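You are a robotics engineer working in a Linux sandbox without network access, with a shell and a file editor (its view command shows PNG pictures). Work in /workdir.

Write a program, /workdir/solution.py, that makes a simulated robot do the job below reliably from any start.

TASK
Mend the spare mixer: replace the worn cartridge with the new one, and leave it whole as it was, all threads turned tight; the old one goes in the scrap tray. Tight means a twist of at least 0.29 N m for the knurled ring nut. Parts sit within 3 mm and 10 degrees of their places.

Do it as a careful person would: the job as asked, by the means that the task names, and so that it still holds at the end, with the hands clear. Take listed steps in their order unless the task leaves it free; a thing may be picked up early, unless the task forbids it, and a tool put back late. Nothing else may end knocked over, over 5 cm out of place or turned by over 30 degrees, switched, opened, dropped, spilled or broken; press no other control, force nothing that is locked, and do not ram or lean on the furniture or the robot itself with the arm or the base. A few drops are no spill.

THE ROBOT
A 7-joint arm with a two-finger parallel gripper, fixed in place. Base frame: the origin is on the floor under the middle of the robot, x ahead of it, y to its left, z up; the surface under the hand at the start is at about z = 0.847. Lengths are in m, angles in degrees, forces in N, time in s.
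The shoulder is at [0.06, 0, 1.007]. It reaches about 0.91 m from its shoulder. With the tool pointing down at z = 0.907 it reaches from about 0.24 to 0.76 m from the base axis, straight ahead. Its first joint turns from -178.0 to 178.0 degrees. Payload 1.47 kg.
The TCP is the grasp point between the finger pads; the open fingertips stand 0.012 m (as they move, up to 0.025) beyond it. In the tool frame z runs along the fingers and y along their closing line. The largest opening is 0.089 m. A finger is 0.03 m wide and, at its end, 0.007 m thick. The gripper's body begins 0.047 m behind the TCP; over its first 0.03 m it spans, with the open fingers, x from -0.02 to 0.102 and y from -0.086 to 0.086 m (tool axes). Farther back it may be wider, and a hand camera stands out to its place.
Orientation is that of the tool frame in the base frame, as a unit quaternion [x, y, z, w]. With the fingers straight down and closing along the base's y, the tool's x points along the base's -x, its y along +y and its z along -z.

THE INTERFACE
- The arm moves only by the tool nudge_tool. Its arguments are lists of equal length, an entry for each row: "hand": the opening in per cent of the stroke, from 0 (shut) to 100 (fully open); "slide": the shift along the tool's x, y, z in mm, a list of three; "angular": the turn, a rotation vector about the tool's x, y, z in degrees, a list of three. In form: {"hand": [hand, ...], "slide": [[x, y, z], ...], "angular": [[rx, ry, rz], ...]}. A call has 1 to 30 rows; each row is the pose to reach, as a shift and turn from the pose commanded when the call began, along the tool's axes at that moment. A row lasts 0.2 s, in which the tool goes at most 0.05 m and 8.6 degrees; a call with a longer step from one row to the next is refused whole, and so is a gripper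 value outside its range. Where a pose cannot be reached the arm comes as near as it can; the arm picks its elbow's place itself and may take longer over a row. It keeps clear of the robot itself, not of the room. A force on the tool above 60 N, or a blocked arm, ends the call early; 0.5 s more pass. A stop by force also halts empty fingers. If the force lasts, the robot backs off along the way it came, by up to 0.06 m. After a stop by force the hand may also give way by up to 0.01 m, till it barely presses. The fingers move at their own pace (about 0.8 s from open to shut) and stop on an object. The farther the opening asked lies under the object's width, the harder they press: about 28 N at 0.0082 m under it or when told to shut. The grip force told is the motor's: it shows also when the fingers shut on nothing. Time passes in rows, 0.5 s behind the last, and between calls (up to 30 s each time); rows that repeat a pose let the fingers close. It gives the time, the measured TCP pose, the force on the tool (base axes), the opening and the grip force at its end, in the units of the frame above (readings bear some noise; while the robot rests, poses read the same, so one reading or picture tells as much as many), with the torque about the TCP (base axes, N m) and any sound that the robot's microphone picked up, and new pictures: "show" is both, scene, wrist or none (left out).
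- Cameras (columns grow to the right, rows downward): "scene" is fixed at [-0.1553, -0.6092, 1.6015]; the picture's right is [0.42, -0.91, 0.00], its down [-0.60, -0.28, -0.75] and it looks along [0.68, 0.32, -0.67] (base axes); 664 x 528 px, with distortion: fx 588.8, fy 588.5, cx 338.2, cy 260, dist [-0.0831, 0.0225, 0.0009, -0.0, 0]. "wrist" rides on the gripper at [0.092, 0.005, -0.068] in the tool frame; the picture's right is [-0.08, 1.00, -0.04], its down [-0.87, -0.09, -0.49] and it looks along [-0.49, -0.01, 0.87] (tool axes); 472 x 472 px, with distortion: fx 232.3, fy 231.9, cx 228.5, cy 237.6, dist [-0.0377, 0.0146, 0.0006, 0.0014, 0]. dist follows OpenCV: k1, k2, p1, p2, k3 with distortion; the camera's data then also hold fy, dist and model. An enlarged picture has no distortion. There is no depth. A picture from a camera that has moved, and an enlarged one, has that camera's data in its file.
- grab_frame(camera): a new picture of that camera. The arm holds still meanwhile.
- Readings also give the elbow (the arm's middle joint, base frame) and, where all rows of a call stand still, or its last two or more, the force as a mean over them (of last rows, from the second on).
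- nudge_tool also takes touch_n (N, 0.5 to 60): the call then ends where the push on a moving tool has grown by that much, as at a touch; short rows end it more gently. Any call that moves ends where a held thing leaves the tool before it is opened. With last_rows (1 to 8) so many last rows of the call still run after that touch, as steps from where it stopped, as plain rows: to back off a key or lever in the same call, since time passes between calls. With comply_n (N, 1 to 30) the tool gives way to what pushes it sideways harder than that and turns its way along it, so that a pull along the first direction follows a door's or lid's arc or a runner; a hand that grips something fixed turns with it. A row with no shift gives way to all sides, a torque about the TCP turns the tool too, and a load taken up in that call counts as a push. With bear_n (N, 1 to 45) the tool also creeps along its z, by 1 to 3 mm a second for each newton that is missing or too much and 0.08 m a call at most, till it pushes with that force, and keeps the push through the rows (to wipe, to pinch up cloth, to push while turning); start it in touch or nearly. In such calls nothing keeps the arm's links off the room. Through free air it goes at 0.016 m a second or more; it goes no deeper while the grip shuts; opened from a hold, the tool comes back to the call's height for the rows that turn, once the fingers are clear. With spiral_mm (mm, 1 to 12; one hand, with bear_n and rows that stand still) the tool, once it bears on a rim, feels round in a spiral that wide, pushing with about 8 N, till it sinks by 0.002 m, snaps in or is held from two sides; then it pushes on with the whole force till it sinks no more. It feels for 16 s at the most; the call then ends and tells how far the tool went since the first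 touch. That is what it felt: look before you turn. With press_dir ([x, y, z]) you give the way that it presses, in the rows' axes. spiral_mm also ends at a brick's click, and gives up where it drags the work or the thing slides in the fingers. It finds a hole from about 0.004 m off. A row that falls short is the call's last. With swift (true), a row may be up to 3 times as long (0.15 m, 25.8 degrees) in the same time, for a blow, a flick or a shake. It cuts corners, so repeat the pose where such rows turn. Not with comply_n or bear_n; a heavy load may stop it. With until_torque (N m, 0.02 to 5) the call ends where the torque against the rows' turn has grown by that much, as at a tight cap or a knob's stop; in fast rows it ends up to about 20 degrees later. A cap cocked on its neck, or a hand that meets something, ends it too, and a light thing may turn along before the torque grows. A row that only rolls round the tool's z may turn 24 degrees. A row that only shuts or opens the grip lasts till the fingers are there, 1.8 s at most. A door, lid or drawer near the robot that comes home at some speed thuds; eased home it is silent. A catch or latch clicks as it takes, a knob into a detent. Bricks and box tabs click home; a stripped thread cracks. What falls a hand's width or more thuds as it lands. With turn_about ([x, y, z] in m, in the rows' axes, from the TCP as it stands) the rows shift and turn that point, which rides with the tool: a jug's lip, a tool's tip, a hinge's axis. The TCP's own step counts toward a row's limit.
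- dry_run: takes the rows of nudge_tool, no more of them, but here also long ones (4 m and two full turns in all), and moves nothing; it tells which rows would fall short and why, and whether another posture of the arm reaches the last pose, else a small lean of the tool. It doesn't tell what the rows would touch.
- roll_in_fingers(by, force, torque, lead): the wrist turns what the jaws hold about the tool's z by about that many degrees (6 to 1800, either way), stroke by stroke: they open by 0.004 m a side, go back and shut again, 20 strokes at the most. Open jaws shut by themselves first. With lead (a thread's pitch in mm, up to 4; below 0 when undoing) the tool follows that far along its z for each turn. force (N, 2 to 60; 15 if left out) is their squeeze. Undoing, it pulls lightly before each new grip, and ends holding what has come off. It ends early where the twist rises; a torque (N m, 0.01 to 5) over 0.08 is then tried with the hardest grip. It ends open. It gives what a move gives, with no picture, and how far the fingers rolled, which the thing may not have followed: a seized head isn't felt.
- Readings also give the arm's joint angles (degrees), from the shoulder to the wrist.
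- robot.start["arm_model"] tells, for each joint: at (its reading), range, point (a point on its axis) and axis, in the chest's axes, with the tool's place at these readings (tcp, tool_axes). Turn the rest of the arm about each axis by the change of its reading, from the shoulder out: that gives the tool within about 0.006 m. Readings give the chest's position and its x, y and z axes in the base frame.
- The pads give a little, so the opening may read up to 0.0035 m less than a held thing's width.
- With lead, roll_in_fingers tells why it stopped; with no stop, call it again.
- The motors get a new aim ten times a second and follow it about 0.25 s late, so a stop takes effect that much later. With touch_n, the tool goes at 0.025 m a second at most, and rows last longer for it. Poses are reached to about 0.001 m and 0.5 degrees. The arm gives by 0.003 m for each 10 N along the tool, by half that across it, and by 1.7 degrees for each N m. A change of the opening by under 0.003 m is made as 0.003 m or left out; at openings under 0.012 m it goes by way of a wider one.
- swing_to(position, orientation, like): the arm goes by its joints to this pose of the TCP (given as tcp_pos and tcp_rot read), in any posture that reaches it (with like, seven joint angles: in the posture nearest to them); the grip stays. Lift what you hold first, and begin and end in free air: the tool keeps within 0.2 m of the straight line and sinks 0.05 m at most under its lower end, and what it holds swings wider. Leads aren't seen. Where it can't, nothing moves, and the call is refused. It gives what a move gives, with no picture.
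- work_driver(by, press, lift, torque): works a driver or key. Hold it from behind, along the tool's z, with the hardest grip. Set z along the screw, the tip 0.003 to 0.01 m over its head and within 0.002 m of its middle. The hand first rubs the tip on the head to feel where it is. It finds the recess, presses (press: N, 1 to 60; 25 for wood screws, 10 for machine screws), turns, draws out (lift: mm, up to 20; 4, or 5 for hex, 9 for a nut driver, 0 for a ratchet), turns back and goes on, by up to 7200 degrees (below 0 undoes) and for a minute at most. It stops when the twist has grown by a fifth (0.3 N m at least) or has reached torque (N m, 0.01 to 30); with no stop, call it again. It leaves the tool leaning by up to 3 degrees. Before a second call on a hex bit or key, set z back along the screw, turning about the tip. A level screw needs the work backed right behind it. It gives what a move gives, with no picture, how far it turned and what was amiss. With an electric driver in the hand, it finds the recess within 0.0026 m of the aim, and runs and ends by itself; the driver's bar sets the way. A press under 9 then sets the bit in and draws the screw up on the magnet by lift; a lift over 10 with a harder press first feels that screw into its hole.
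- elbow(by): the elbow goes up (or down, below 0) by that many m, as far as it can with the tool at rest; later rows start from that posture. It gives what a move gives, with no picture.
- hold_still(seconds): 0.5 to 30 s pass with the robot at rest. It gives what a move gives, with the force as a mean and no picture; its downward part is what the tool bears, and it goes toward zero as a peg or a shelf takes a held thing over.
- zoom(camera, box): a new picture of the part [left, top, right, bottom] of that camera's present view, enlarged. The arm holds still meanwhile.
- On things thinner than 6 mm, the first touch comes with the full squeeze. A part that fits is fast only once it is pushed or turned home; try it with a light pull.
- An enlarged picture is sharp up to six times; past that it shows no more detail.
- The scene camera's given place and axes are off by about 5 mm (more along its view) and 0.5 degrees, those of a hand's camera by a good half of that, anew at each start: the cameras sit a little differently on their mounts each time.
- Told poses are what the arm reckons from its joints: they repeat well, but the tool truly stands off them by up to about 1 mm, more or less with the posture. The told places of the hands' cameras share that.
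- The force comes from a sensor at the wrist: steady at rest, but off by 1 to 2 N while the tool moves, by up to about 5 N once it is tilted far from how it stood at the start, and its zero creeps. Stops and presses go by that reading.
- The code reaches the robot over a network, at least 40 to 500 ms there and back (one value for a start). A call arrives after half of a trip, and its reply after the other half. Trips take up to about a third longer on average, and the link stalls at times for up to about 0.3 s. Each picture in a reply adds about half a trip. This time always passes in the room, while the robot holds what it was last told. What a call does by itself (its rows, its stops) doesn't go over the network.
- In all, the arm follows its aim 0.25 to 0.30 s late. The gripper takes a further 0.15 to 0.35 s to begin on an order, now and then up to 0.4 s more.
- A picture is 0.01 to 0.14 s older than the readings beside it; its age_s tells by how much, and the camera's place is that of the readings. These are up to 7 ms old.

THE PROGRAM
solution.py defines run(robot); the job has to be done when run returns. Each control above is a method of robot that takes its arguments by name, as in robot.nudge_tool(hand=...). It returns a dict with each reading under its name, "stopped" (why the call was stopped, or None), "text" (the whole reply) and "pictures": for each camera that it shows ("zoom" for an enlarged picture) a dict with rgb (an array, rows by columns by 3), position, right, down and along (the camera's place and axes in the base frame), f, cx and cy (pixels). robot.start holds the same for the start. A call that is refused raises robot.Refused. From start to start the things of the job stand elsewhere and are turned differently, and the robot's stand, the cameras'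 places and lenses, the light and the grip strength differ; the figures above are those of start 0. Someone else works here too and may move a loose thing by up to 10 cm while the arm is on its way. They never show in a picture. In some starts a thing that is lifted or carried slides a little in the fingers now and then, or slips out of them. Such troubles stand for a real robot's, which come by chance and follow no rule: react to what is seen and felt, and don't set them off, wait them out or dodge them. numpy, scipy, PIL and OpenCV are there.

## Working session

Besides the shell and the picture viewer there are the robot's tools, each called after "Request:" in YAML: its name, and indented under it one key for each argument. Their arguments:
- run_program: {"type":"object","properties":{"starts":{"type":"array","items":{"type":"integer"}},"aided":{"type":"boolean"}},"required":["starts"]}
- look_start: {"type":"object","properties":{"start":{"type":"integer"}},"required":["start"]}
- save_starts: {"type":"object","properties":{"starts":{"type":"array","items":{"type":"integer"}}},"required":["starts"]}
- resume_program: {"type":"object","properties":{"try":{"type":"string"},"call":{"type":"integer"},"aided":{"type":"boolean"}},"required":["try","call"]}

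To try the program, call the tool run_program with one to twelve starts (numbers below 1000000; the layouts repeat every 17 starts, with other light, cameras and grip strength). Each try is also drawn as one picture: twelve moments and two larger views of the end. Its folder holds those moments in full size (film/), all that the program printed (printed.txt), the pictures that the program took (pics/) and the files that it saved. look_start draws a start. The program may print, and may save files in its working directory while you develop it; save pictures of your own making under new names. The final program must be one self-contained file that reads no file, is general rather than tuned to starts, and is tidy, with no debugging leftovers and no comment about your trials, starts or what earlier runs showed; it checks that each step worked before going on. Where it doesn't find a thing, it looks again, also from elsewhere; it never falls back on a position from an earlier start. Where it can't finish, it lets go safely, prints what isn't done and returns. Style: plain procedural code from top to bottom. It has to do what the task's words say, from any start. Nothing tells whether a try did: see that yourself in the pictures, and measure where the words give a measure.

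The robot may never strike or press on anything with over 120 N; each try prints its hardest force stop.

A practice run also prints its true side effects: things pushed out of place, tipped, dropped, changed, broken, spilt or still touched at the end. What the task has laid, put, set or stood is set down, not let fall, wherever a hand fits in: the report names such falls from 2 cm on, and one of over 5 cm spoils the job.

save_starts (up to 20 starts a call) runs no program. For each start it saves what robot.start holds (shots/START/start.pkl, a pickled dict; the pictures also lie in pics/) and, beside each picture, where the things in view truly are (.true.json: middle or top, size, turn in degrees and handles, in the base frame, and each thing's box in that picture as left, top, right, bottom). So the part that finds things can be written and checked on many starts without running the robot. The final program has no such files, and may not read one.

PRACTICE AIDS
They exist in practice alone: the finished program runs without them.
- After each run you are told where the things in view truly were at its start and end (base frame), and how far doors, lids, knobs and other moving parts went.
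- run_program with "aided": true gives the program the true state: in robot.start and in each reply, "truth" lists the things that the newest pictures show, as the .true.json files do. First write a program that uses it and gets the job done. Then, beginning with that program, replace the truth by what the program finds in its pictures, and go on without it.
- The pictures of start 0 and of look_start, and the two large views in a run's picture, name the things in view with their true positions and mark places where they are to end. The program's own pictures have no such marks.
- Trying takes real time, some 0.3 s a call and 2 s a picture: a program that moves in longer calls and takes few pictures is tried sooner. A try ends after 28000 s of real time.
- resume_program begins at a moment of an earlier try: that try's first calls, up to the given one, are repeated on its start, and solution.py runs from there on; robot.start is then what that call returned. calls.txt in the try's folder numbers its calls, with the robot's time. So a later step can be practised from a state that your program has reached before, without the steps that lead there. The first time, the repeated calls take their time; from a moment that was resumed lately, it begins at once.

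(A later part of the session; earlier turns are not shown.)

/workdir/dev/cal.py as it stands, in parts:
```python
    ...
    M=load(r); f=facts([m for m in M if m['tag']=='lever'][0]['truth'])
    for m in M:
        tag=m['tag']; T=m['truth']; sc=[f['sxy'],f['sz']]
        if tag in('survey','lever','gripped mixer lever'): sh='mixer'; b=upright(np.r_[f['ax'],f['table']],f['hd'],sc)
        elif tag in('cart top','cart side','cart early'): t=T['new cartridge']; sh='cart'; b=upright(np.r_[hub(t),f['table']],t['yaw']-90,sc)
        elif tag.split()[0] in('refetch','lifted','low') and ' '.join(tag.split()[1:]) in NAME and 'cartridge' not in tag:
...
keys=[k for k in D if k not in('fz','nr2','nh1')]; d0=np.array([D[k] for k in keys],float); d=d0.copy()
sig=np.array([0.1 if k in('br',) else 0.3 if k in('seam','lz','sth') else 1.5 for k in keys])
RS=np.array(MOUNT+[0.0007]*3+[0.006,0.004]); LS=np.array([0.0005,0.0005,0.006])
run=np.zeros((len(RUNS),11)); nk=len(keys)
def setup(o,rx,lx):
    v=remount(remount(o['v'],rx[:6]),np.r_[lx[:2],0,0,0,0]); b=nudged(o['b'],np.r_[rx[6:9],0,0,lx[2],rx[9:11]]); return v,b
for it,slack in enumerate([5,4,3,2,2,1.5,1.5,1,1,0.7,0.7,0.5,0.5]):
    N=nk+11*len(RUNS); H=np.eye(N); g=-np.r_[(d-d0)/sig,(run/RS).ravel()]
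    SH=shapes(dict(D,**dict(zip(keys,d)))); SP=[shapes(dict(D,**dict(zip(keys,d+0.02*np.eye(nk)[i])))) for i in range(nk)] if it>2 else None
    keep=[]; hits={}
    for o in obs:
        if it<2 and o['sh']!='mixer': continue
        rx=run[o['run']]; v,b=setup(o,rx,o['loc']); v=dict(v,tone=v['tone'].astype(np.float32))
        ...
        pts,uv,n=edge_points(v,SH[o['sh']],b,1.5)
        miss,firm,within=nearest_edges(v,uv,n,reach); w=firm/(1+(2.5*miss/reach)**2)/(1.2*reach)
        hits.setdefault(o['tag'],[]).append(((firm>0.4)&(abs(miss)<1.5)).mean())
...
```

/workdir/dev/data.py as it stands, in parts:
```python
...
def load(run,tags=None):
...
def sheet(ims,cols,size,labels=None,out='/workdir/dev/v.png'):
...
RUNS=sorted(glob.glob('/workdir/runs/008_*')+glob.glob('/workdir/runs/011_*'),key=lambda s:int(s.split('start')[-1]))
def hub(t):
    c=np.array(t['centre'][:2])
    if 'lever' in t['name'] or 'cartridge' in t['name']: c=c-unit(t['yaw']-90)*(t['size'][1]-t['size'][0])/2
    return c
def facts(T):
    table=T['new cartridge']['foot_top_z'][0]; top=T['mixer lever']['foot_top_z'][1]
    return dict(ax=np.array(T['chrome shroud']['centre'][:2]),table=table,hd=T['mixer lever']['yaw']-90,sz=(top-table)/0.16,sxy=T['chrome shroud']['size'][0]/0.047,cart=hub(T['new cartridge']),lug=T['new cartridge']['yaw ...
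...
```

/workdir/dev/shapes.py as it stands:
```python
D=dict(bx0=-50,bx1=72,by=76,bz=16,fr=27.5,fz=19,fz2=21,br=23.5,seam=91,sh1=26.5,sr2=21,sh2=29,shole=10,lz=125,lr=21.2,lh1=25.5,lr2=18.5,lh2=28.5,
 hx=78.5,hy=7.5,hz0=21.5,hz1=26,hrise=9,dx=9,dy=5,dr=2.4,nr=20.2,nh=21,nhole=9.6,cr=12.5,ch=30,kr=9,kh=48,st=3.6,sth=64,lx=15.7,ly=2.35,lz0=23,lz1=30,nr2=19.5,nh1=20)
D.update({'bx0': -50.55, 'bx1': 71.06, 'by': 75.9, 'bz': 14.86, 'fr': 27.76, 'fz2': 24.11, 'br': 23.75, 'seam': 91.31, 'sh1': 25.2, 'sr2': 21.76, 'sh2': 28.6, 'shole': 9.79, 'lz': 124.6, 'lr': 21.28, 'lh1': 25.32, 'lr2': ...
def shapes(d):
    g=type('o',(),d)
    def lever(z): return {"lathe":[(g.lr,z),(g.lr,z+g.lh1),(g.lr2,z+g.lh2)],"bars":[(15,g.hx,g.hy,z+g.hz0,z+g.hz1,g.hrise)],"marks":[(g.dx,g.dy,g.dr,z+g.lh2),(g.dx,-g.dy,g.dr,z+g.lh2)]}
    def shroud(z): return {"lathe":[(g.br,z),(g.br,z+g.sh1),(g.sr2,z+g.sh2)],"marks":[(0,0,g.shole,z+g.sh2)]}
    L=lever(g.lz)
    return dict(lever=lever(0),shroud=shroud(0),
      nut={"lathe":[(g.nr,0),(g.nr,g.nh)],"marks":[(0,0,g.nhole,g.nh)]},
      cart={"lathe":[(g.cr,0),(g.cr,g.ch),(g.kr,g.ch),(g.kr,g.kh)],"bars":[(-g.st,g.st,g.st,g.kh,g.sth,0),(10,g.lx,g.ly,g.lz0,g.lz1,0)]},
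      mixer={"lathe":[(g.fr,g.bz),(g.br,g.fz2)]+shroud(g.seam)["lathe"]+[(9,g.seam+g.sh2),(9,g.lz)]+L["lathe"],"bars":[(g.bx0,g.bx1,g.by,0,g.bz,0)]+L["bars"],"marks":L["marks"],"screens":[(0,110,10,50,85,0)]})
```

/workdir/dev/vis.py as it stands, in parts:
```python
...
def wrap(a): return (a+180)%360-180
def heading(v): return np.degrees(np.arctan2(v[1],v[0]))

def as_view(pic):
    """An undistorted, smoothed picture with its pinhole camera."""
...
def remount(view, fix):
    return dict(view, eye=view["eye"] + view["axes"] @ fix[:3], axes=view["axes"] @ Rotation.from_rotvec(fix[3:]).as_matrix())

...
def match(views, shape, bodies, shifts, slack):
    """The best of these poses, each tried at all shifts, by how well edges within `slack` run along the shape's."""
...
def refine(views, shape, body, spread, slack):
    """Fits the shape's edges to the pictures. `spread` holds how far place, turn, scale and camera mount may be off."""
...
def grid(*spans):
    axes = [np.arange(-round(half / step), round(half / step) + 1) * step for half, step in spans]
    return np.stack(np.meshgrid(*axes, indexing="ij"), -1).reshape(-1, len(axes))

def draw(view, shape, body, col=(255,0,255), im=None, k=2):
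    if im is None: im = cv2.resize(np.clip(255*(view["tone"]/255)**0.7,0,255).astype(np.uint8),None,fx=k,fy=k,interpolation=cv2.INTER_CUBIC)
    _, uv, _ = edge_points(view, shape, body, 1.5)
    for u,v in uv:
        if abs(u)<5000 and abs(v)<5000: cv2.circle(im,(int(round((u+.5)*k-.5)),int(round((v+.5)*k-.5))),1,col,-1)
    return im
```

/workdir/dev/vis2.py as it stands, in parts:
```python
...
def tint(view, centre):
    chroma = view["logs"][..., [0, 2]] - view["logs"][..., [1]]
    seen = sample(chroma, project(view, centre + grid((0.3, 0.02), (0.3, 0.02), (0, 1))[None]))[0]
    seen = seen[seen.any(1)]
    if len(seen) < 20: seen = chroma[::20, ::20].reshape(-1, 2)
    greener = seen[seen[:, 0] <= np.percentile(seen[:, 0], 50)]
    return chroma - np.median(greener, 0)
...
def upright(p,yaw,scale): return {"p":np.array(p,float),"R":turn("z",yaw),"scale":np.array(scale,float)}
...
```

View /workdir/dev/v.png

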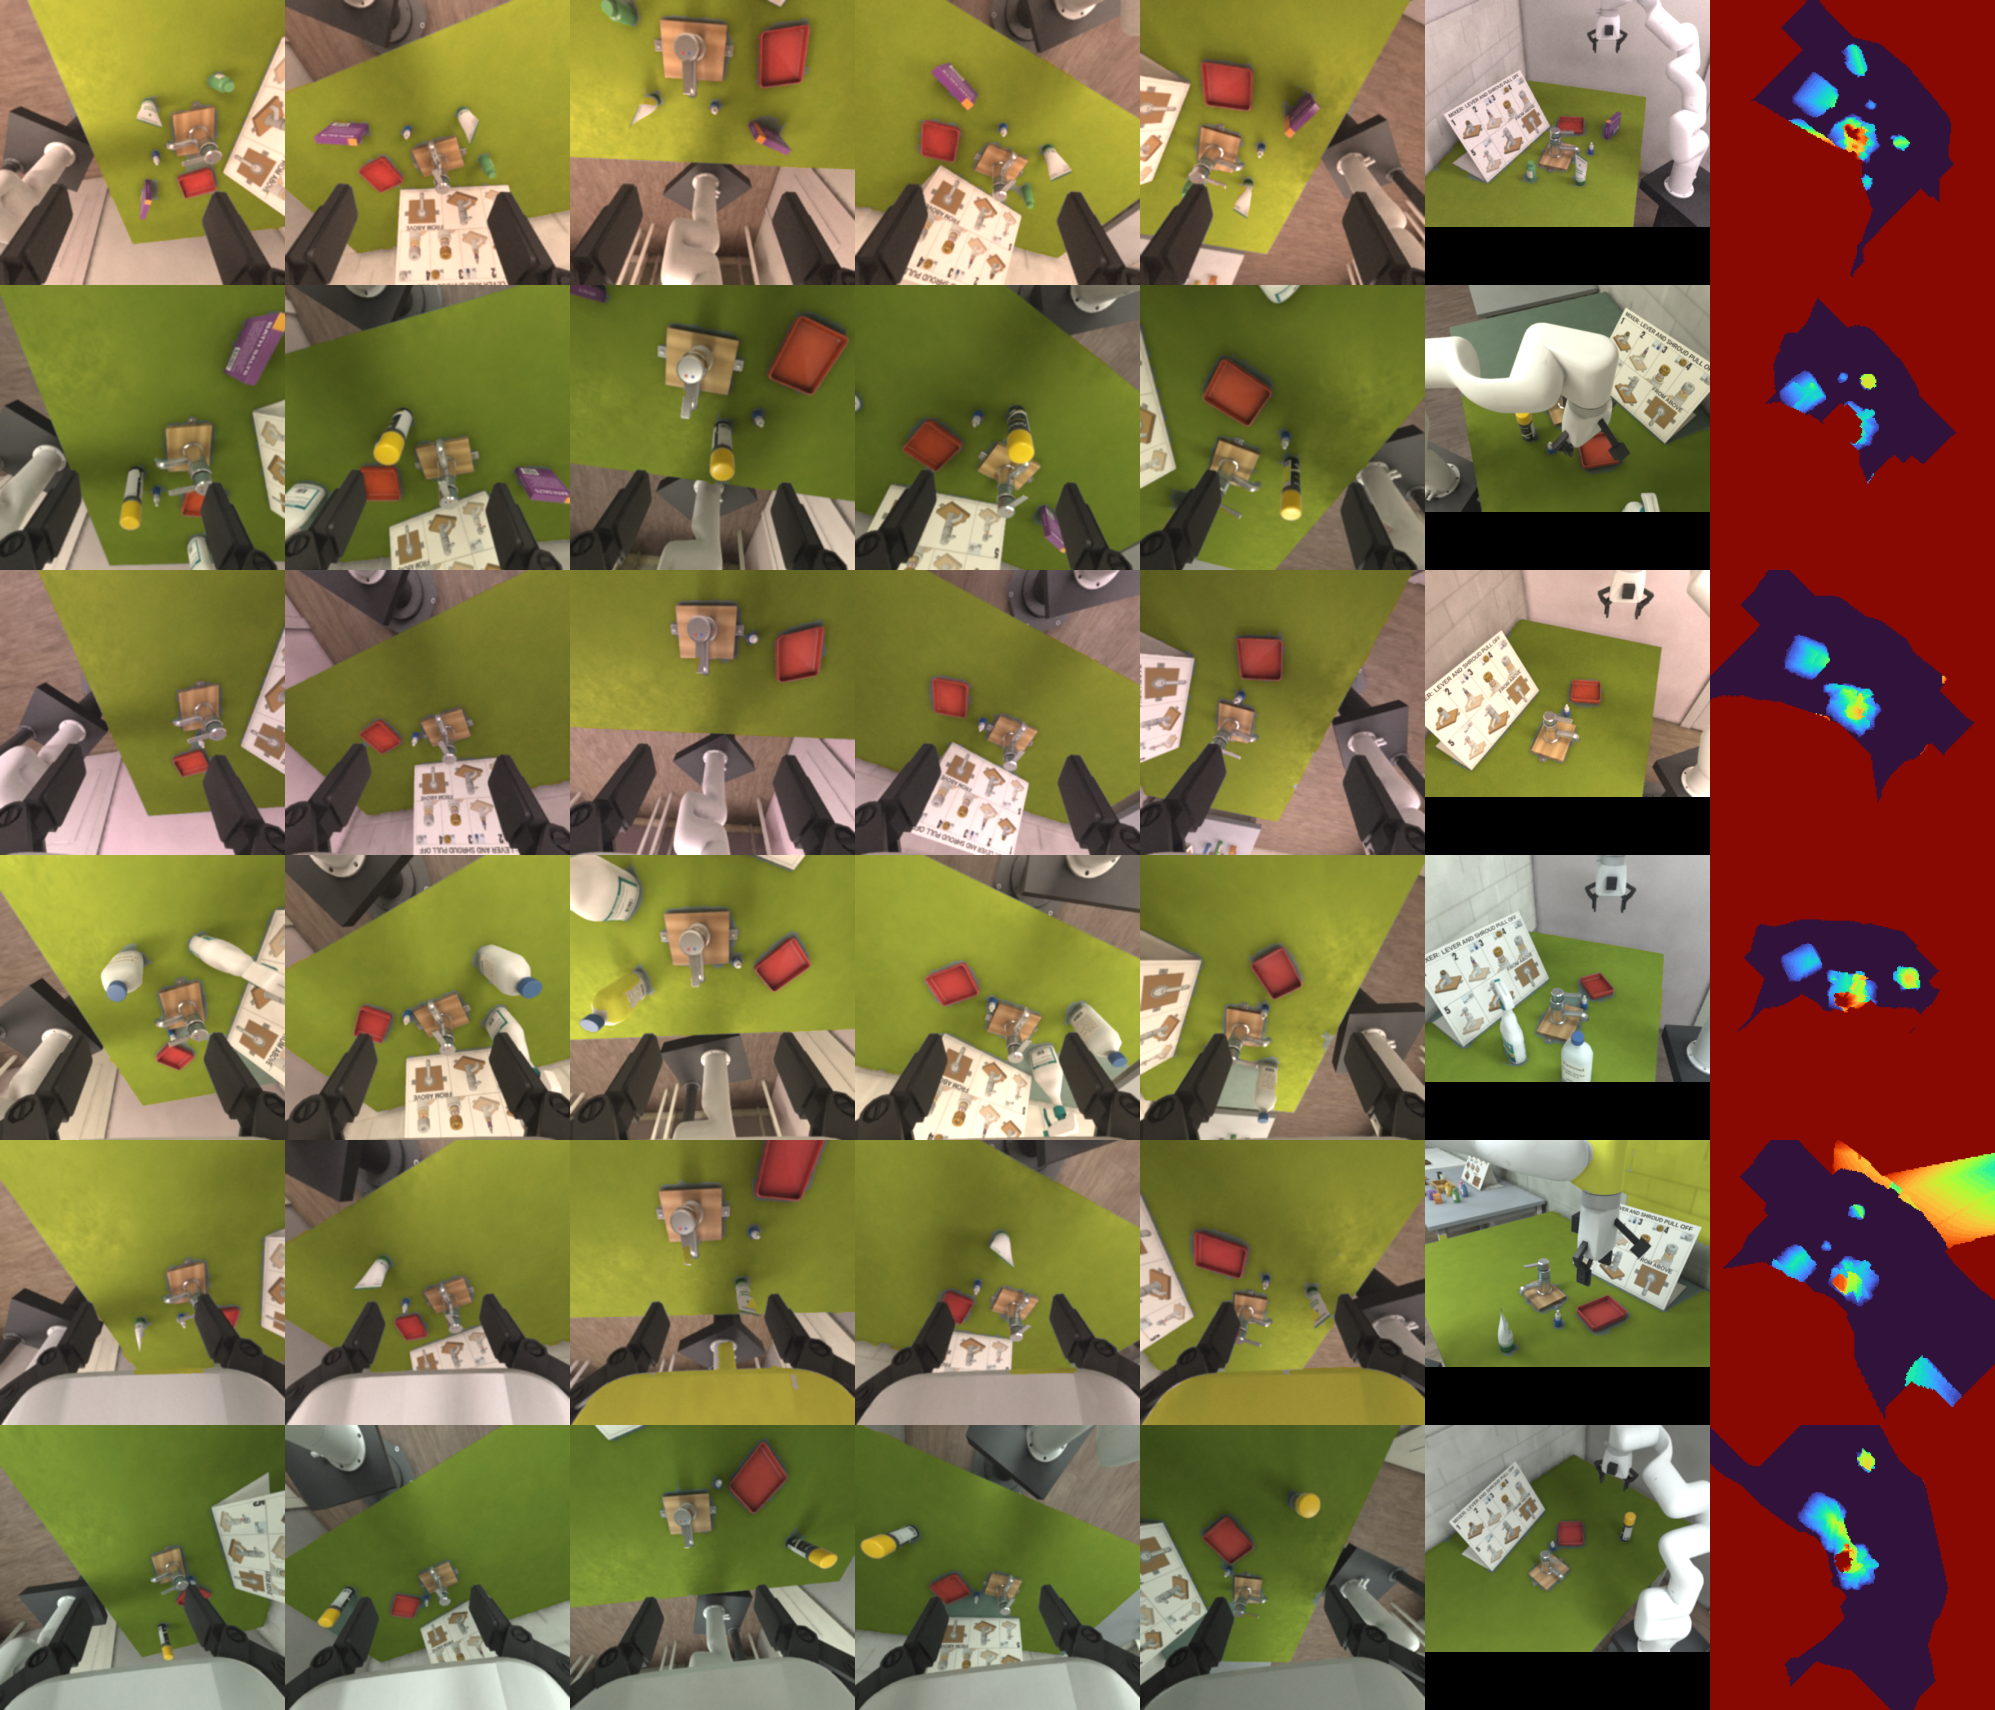

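```bash
cd /workdir/dev; cat > s10.py <<'E'
from data import *; from vis2 import *
import sys
F=pickle.load(open('fits.pkl','rb')); ims=[]
for n,i in [(1,2),(23,2),(27,2),(27,4),(19,2),(8,1),(26,2),(16,2)]:
    r=[x for x in RUNS if x.endswith('start%d'%n)][0]
    M=load(r,['survey']); c,mount=F[r]
    v=remount(as_view(M[i]['pic']),mount); t=tint(v,c['p'])
    ims+=[v['tone']*1.3,cv2.applyColorMap(np.clip((t[...,0]+0.1)/0.3*255,0,255).astype(np.uint8),cv2.COLORMAP_TURBO)[...,::-1],cv2.applyColorMap(np.clip(v['slope']/0.06*255,0,255).astype(np.uint8),cv2.COLORMAP_TURBO)[...,::-1]]
sheet(ims,6,330)
E
python3 s10.py
```

```text
(no output)
```

View /workdir/dev/v.png

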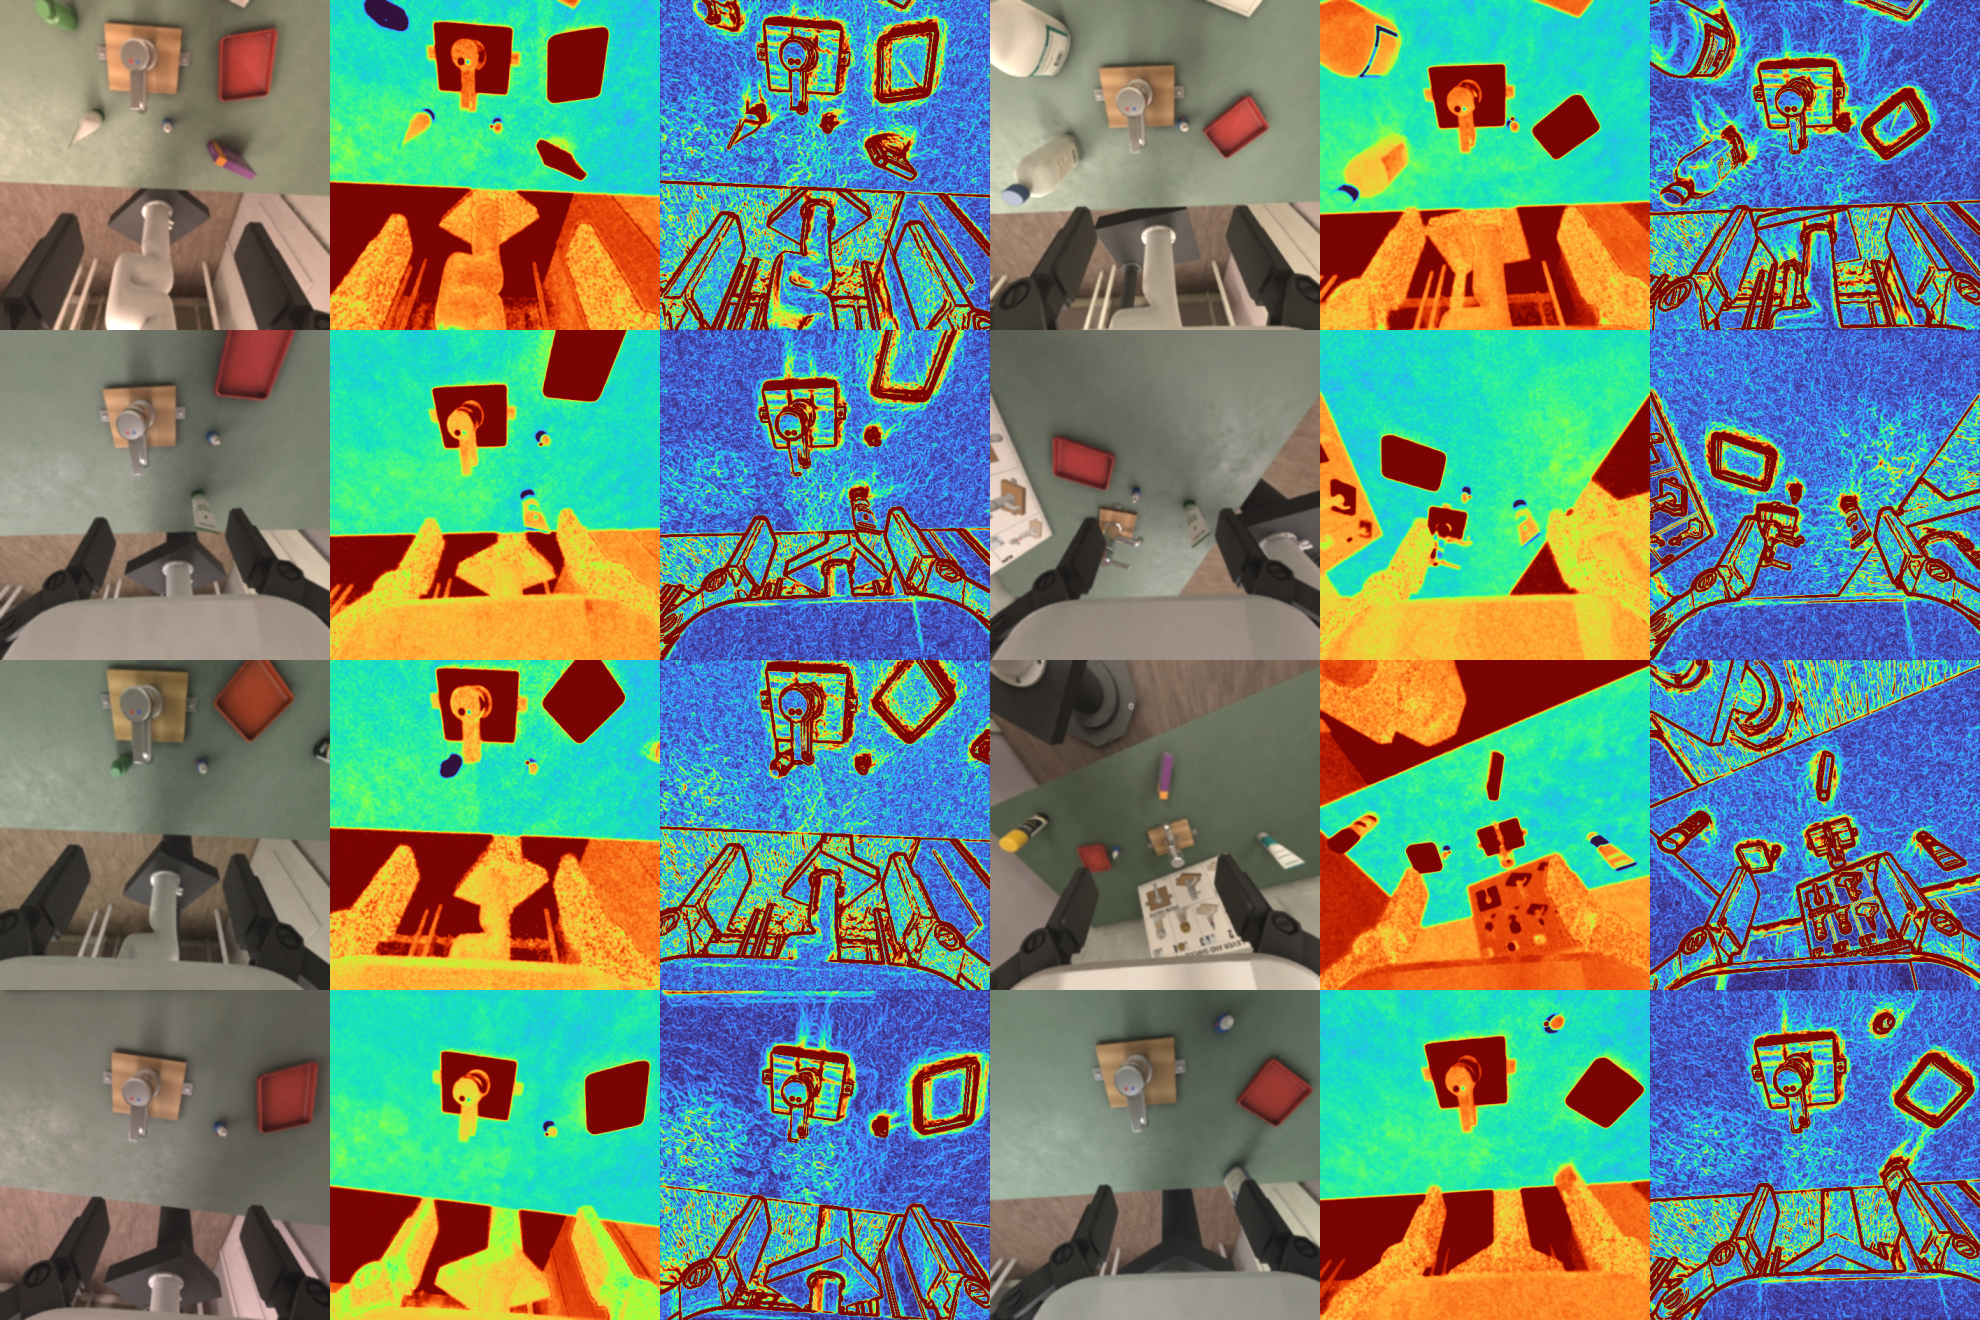

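```bash
cd /workdir/dev; cat > s11.py <<'E'
from data import *; from vis2 import *
import sys,time
np.set_printoptions(precision=1,suppress=True,linewidth=220)
F=pickle.load(open('fits.pkl','rb')); ims=[]
NAME={'mixer lever':'lever','chrome shroud':'shroud','knurled ring nut':'nut','new cartridge':'cart','worn cartridge':'cart'}
for r in RUNS:
    M=load(r,['held*','brought*','lever']); c,mount=F[r]; f=facts(M[0]['truth'])
    dz=f['table']+0.153*f['sz']-(c['p'][2]+0.153*c['scale'][1]); line=r[-7:]
    for m in M[3:]:
        name=' '.join(m['tag'].split()[1:]); sh=SH[NAME[name]]; t=m['truth'][name]
        p,R=m['tcp']; G=R@np.diag([1,-1,-1.])
        v=remount(as_view(m['pic']),mount); v['eye']=G.T@(v['eye']+[0,0,dz]-p); v['axes']=G.T@v['axes']
        tp=G.T@(np.r_[hub(t),t['foot_top_z'][0]]-p); ty=t['yaw']-90-heading(G[:,0])
        b=upright([0,0,-0.027-0.03*f['sz']*('cart' in name)],ty,c['scale'])
        b=match([v],sh,[b],grid((0.008,0.0007),(0.0007,0.0007),(0.008,0.0007)),0.0005)[0]
        k=refine([v],sh,b,[0.003,0.0005,0.003,0.005,0.05,0.05],0.0015)
        line+=f"\n   {m['tag'][:18]:18s} {k['p']*1000} e{(k['p']-tp)*1000} pitch {np.degrees(k['R'][0,2]):.1f} yaw {wrap(heading(k['R'][:,0])-ty):.1f} s{k['score']:.2f}" if r[-2:] in sys.argv[1:] else f" |{k['p'][0]*1000:.1f} {(k['p'][2]-tp[2])*1000:.1f} {np.degrees(k['R'][0,2]):.1f} {k['score']:.2f}"
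        if r[-2:] in sys.argv[1:]: ims.append(draw(v,sh,k))
    print(line)
sheet(ims,4,480)
E
python3 s11.py 20 27
```

```text
_start1 |1.3 0.3 -0.1 0.81 |0.0 0.3 0.0 0.94 |0.1 0.1 0.1 0.93 |0.0 1.2 0.6 0.77 |0.1 0.8 2.5 0.76 |-0.3 0.3 0.5 0.91 |-0.4 0.5 0.0 0.96 |1.0 0.8 -0.0 0.80
_start8 |0.1 0.5 0.0 0.88 |0.1 0.9 0.2 0.96 |0.1 0.8 0.0 0.89 |-0.2 0.9 1.9 0.81 |-0.6 -0.3 1.5 0.83 |1.0 0.5 -0.2 0.89 |-1.1 0.6 0.2 0.96 |-0.1 0.4 0.2 0.87
start16 |-0.2 -0.6 -0.1 0.90 |-0.0 0.4 0.1 0.95 |0.8 -0.2 -0.1 0.94 |-0.7 -0.3 0.2 0.79 |-0.8 -0.0 1.5 0.76 |0.7 -0.1 0.0 0.96 |0.0 0.6 0.1 0.95 |0.0 0.4 -0.1 0.90
start17 |-0.2 0.7 0.3 0.80 |0.1 1.1 -0.1 0.95 |0.1 0.8 0.2 0.88 |-0.8 0.9 2.6 0.77 |-2.7 0.9 1.7 0.77 |0.2 0.7 -0.1 0.89 |0.7 0.6 -0.2 0.95 |0.7 0.9 0.2 0.82
start19 |0.5 -0.5 -0.3 0.76 |-0.2 -0.8 0.1 0.94 |-0.3 -0.7 -0.0 0.88 |-0.4 -0.4 0.0 0.77
start20
   held mixer lever   [ -1.5   0.1 -26.3] e[-1.6  0.3  0.1] pitch 0.2 yaw 0.8 s0.87
   held chrome shroud [ -0.4   0.  -26.2] e[-1.5  0.2  0. ] pitch 0.4 yaw 0.0 s0.97
   held knurled ring  [ -0.4   0.1 -26.2] e[-1.2 -0.3  0.2] pitch 0.4 yaw -0.0 s0.94
   held worn cartridg [ -1.4   0.  -56.1] e[-2.3 -0.1  0.7] pitch 2.3 yaw -1.7 s0.79
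   brought new cartri [ -1.7   0.5 -58.2] e[-3.   0.3 -1. ] pitch 0.5 yaw 0.9 s0.64
   brought knurled ri [ -0.5   0.  -27.6] e[-0.6 -0.3  0.1] pitch 0.1 yaw 0.0 s0.94
   brought chrome shr [ -0.6   0.9 -26.5] e[-0.9  0.1  0.9] pitch -0.3 yaw 0.0 s0.97
   brought mixer leve [ -1.9  -0.1 -25.7] e[-1.6  0.2  0.4] pitch 0.2 yaw -0.7 s0.83
start21 |-0.7 -0.3 0.2 0.73 |0.9 0.1 -0.0 0.96 |0.4 -0.5 -0.1 0.92 |-1.1 -0.2 2.2 0.71 |-4.2 0.0 1.2 0.77 |0.1 0.3 0.2 0.93 |1.0 0.2 0.1 0.96 |-0.2 -0.2 0.1 0.72
start22 |1.2 1.3 -0.8 0.76 |0.3 0.5 0.1 0.96 |0.7 1.5 -1.4 0.83 |0.1 0.3 0.4 0.80 |-0.7 -0.2 1.9 0.76 |0.9 0.2 -0.0 0.84 |0.3 0.2 0.1 0.96 |1.2 -0.1 -0.0 0.77
start23 |1.0 -0.6 -0.3 0.84 |0.5 -0.6 -0.2 0.92 |0.0 -0.3 0.1 0.88 |-0.9 -0.5 0.9 0.70 |-1.4 -1.6 1.0 0.74 |-0.3 -1.2 -0.2 0.88 |0.3 -0.8 0.4 0.92 |0.9 -0.3 -0.1 0.87
start24 |2.0 1.6 -0.1 0.92 |0.4 1.9 0.2 0.94 |1.1 1.6 -0.2 0.91 |-0.8 3.4 -0.9 0.61 |-0.4 1.3 1.8 0.76 |1.4 1.7 0.2 0.90 |-0.8 2.1 -0.0 0.95 |1.7 2.1 -0.3 0.92
start26 |-0.8 0.1 -0.5 0.91 |-0.1 0.2 -0.1 0.95 |0.7 0.6 0.1 0.94 |0.8 1.6 0.7 0.79 |-0.3 0.8 1.6 0.80 |0.7 0.4 0.0 0.94 |0.8 1.0 0.4 0.97 |0.1 0.2 -0.3 0.92
start27
   held mixer lever   [  0.1   0.2 -26.5] e[-0.9  0.3  1.2] pitch 0.2 yaw 1.1 s0.87
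   held chrome shroud [ -0.1   0.1 -25.3] e[0.4 0.3 1.4] pitch 0.0 yaw -0.0 s0.96
   held knurled ring  [ -0.7   0.1 -25.7] e[-0.7 -0.1  0.8] pitch -0.1 yaw -0.0 s0.91
   held worn cartridg [  1.7   0.2 -55.7] e[ 0.7 -0.3  2.3] pitch -1.3 yaw -0.5 s0.79
   brought new cartri [ -1.5   0.2 -55.6] e[-0.4  0.2  1. ] pitch 1.8 yaw 0.0 s0.77
   brought knurled ri [  0.9   0.6 -25.2] e[0.2 0.3 1.1] pitch -0.2 yaw -0.0 s0.92
   brought chrome shr [  0.7   0.  -25.9] e[-0.2 -0.3  1.1] pitch 0.1 yaw -0.0 s0.96
   brought mixer leve [  0.3  -0.  -26.1] e[-0.7 -0.3  1.8] pitch 0.0 yaw 0.1 s0.71
start28 |0.3 0.8 -0.3 0.83 |0.4 0.8 -0.0 0.96 |0.6 1.1 0.0 0.94 |-0.4 1.1 1.6 0.76 |-1.2 1.0 2.2 0.80 |0.8 1.6 -0.3 0.92 |0.3 0.9 -0.0 0.96 |0.8 0.6 0.3 0.75
start29 |0.9 0.4 -0.0 0.75 |0.9 0.8 0.4 0.97 |0.1 1.1 0.1 0.89 |-0.7 0.4 1.8 0.72 |-0.2 0.0 1.4 0.61 |-0.5 0.6 0.2 0.83 |0.3 0.9 0.1 0.97 |2.1 1.6 -0.1 0.80
start30 |0.2 -0.2 0.0 0.87 |0.3 0.4 -0.2 0.97 |-0.2 0.3 -0.0 0.92 |1.1 1.2 -0.9 0.79 |0.1 -0.3 1.9 0.83 |-0.2 0.3 0.2 0.91 |-0.1 0.2 0.0 0.97 |0.2 -0.0 0.2 0.90
```

View /workdir/dev/v.png

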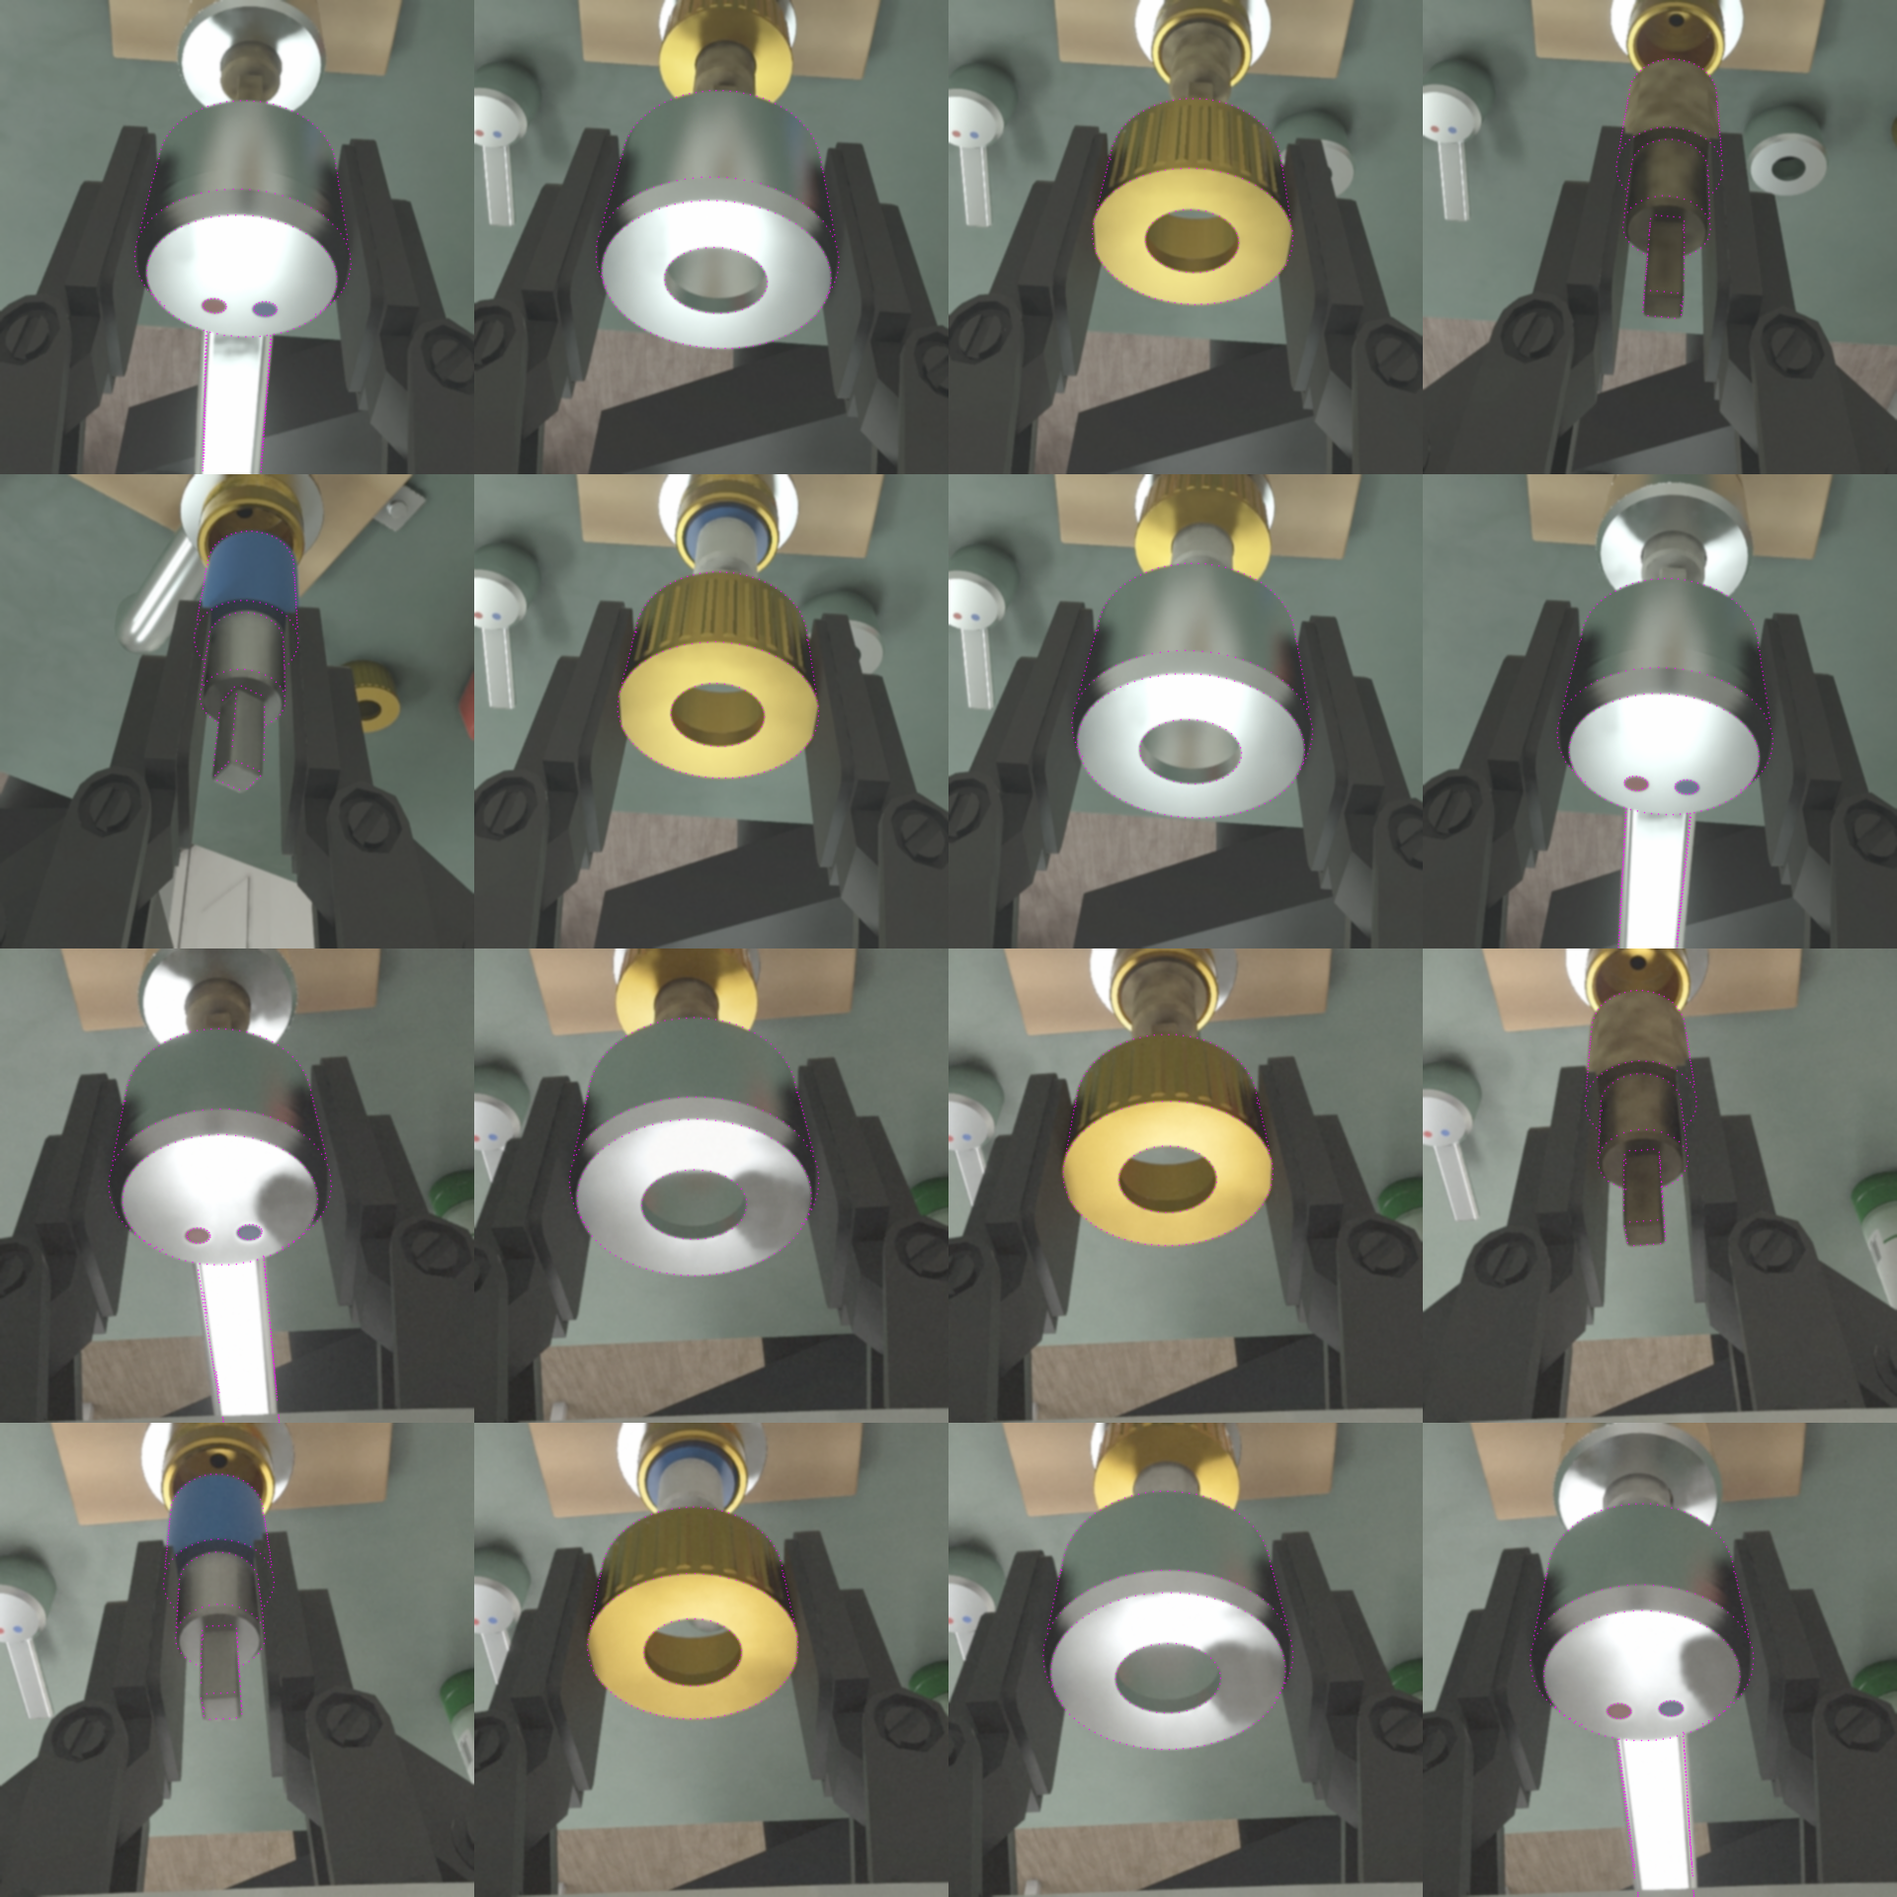

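```bash
cd /workdir/dev; python3 - <<'E'
s=open('cal.py').read()
s=s.replace("    for m in M:\n        tag","    f['sxy']=[m for m in M if m['tag']=='gripped mixer lever'][0]['gap']/0.0422\n    for m in M:\n        tag")
s=s.replace("elif tag in('cart top','cart side','cart early'): t=T['new cartridge']; sh='cart'; b=upright(np.r_[hub(t),f['table']],t['yaw']-90,sc)","elif tag in('cart top','cart side','cart early','gripped new cartridge'): t=T['new cartridge']; sh='cart'; b=upright(np.r_[hub(t),f['table']],t['yaw']-90,sc)")
s=s.replace("nk=len(keys)\n","""nk=len(keys)
F=pickle.load(open('fits.pkl','rb'))
for i,r in enumerate(RUNS):
    c,mount=F[r]; o=[o for o in obs if o['run']==i][0]
    dz=o['b']['p'][2]+0.153*o['b']['scale'][1]-(c['p'][2]+0.153*c['scale'][1])
    run[i,:6]=mount; run[i,:3]+=o['v']['axes'].T@[0,0,dz]; run[i,6:8]=(c['p']-o['b']['p'])[:2]
""")
s=s.replace("(1.2*reach)","(1.2+0.15*reach)").replace("2.5*miss","2*miss").replace("[5,4,3,2,2,1.5,1.5,1,1,0.7,0.7,0.5,0.5]","[2,2,2,1.5,1.5,1,1,0.7,0.7,0.5,0.5,0.4,0.4]").replace("if it<2 and","if it<0 and").replace("('seam','lz','sth')","('seam','lz')")
open('cal.py','w').write(s)
s=open('shapes.py').read()
s=s.replace("nr2=19.5","cz0=0.5,nr2=19.5").replace("[(g.cr,0),(g.cr,g.ch)","[(g.cr,g.cz0),(g.cr,g.ch)")
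open('shapes.py','w').write(s)
E
python3 cal.py | tail -34 | cut -c1-900
```

```text
11 {'survey': 0.84, 'lever': 0.88, 'cart early': 0.9, 'gripped mixer lever': 0.57, 'low mixer lever': 0.78, 'low chrome shroud': 0.93, 'low knurled ring nut': 0.9, 'cart top': 0.91, 'cart side': 0.9, 'gripped new cartridge': 0.71, 'refetch knurled ring nut': 0.93, 'lifted knurled ring nut': 0.9, 'refetch chrome shroud': 0.92, 'lifted chrome shroud': 0.93, 'refetch mixer lever': 0.79, 'lifted mixer lever': 0.81}
12 {'survey': 0.84, 'lever': 0.88, 'cart early': 0.9, 'gripped mixer lever': 0.57, 'low mixer lever': 0.78, 'low chrome shroud': 0.93, 'low knurled ring nut': 0.9, 'cart top': 0.91, 'cart side': 0.9, 'gripped new cartridge': 0.72, 'refetch knurled ring nut': 0.93, 'lifted knurled ring nut': 0.9, 'refetch chrome shroud': 0.92, 'lifted chrome shroud': 0.93, 'refetch mixer lever': 0.79, 'lifted mixer lever': 0.81}
{'bx0': -50.49, 'bx1': 70.85, 'by': 75.75, 'bz': 14.93, 'fr': 28.4, 'fz2': 24.6, 'br': 23.79, 'seam': 91.24, 'sh1': 25.2, 'sr2': 21.8, 'sh2': 28.6, 'shole': 9.82, 'lz': 124.45, 'lr': 21.28, 'lh1': 25.36, 'lr2': 18.25, 'lh2': 28.45, 'hx': 77.81, 'hy': 7.18, 'hz0': 21.26, 'hz1': 23.82, 'hrise': 10.16, 'dx': 8.3, 'dy': 5.08, 'dr': 2.36, 'nr': 20.59, 'nh': 21.22, 'nhole': 9.61, 'cr': 12.65, 'ch': 29.45, 'kr': 9.13, 'kh': 46.65, 'st': 3.5, 'sth': 63.42, 'lx': 15.98, 'ly': 2.36, 'lz0': 21.84, 'lz1': 29.3, 'cz0': 1.61}
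[[ 0.78  0.23  8.31  0.35  0.06  2.36  0.58  0.27  0.39 -6.15 -0.54]
 [-1.48 -0.78 -0.38  0.16  3.06  2.62  0.65  0.16  0.05  1.63  0.98]
 [-2.05  2.73 -1.36 -0.44  0.23 -1.67  0.36  0.28 -0.38  1.38  1.76]
 [-0.88 -1.93 -5.24 -0.92 -0.68 -6.67  0.07  0.61 -0.1   3.16 -2.  ]
 [ 1.39  0.06 -0.16 -0.17  2.43 -0.17  0.    0.11  0.   -3.08  0.48]
 [-0.85 -2.16 -3.91 -1.09  3.08  1.31 -0.81 -1.29  0.03 -0.73 -1.95]
 [-0.52 -0.11  0.39  1.51  6.41 -3.04  0.28  0.24  0.04  5.39 -0.4 ]
 [-0.99 -0.61  3.79 -2.97  1.8  -2.17 -0.48 -1.23  0.24 -1.8  -2.31]
 [-2.27  2.86  3.16  3.32  1.27  5.64  0.45 -0.13 -0.16  0.67  3.2 ]
 [ 1.06 -0.46  1.21  1.66 -5.15 -5.61  0.06 -0.51  0.08  0.59 -0.03]
 [-2.56  0.68 -3.77  0.54  4.46 -4.25 -0.27  0.13 -0.25 -2.61 -0.18]
 [ 3.62  2.6  -3.57 -1.36  0.4  -4.49 -0.17 -0.08 -0.49 -3.09 -2.37]
 [ 0.02 -0.1  -3.05 -1.14  2.15  0.09  0.15 -0.62 -0.18  1.91  0.58]
 [-1.97 -1.79 -0.16  1.22  2.28  0.72  0.15 -0.36  0.19  1.48 -1.07]
 [-0.53  1.6  -1.59 -2.57  3.12  1.3  -0.67  0.06 -0.23  2.54 -0.13]]
survey [0.37 0.48 3.15] [0.14 0.17 0.64] 0.4
lever [0.33 0.31 5.24] [ 0.1  -0.07  0.7 ] 0.78
cart early [0.35 0.4  1.88] [-0.16 -0.25  0.56] 0.83
gripped mixer lever [0.22 0.14 5.81] [0.11 0.06 0.77] 0.5
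low mixer lever [ 0.43  0.34 10.92] [ 0.   -0.13 -1.72] 0.61
low chrome shroud [0.33 0.19 0.  ] [ 0.    0.07 -0.  ] 0.81
low knurled ring nut [0.36 0.3  0.  ] [-0.13  0.07 -0.  ] 0.72
cart top [0.33 0.41 2.14] [-0.13 -0.32  0.72] 0.88
cart side [0.4  0.31 1.9 ] [-0.16 -0.07 -0.24] 0.84
gripped new cartridge [0.4  0.4  1.15] [-0.24 -0.01 -0.42] 0.56
refetch knurled ring nut [0.31 0.43 0.  ] [-0.15 -0.01  0.  ] 0.88
lifted knurled ring nut [0.37 0.44 0.  ] [ 0.03 -0.07 -0.  ] 0.78
refetch chrome shroud [0.34 0.2  0.  ] [-0.02 -0.03 -0.  ] 0.86
lifted chrome shroud [0.52 0.31 0.  ] [-0. -0. -0.] 0.88
refetch mixer lever [0.4  0.3  9.99] [-0.09  0.07 -4.84] 0.64
lifted mixer lever [ 0.45  0.34 12.26] [-0.19 -0.04 -4.85] 0.68
```

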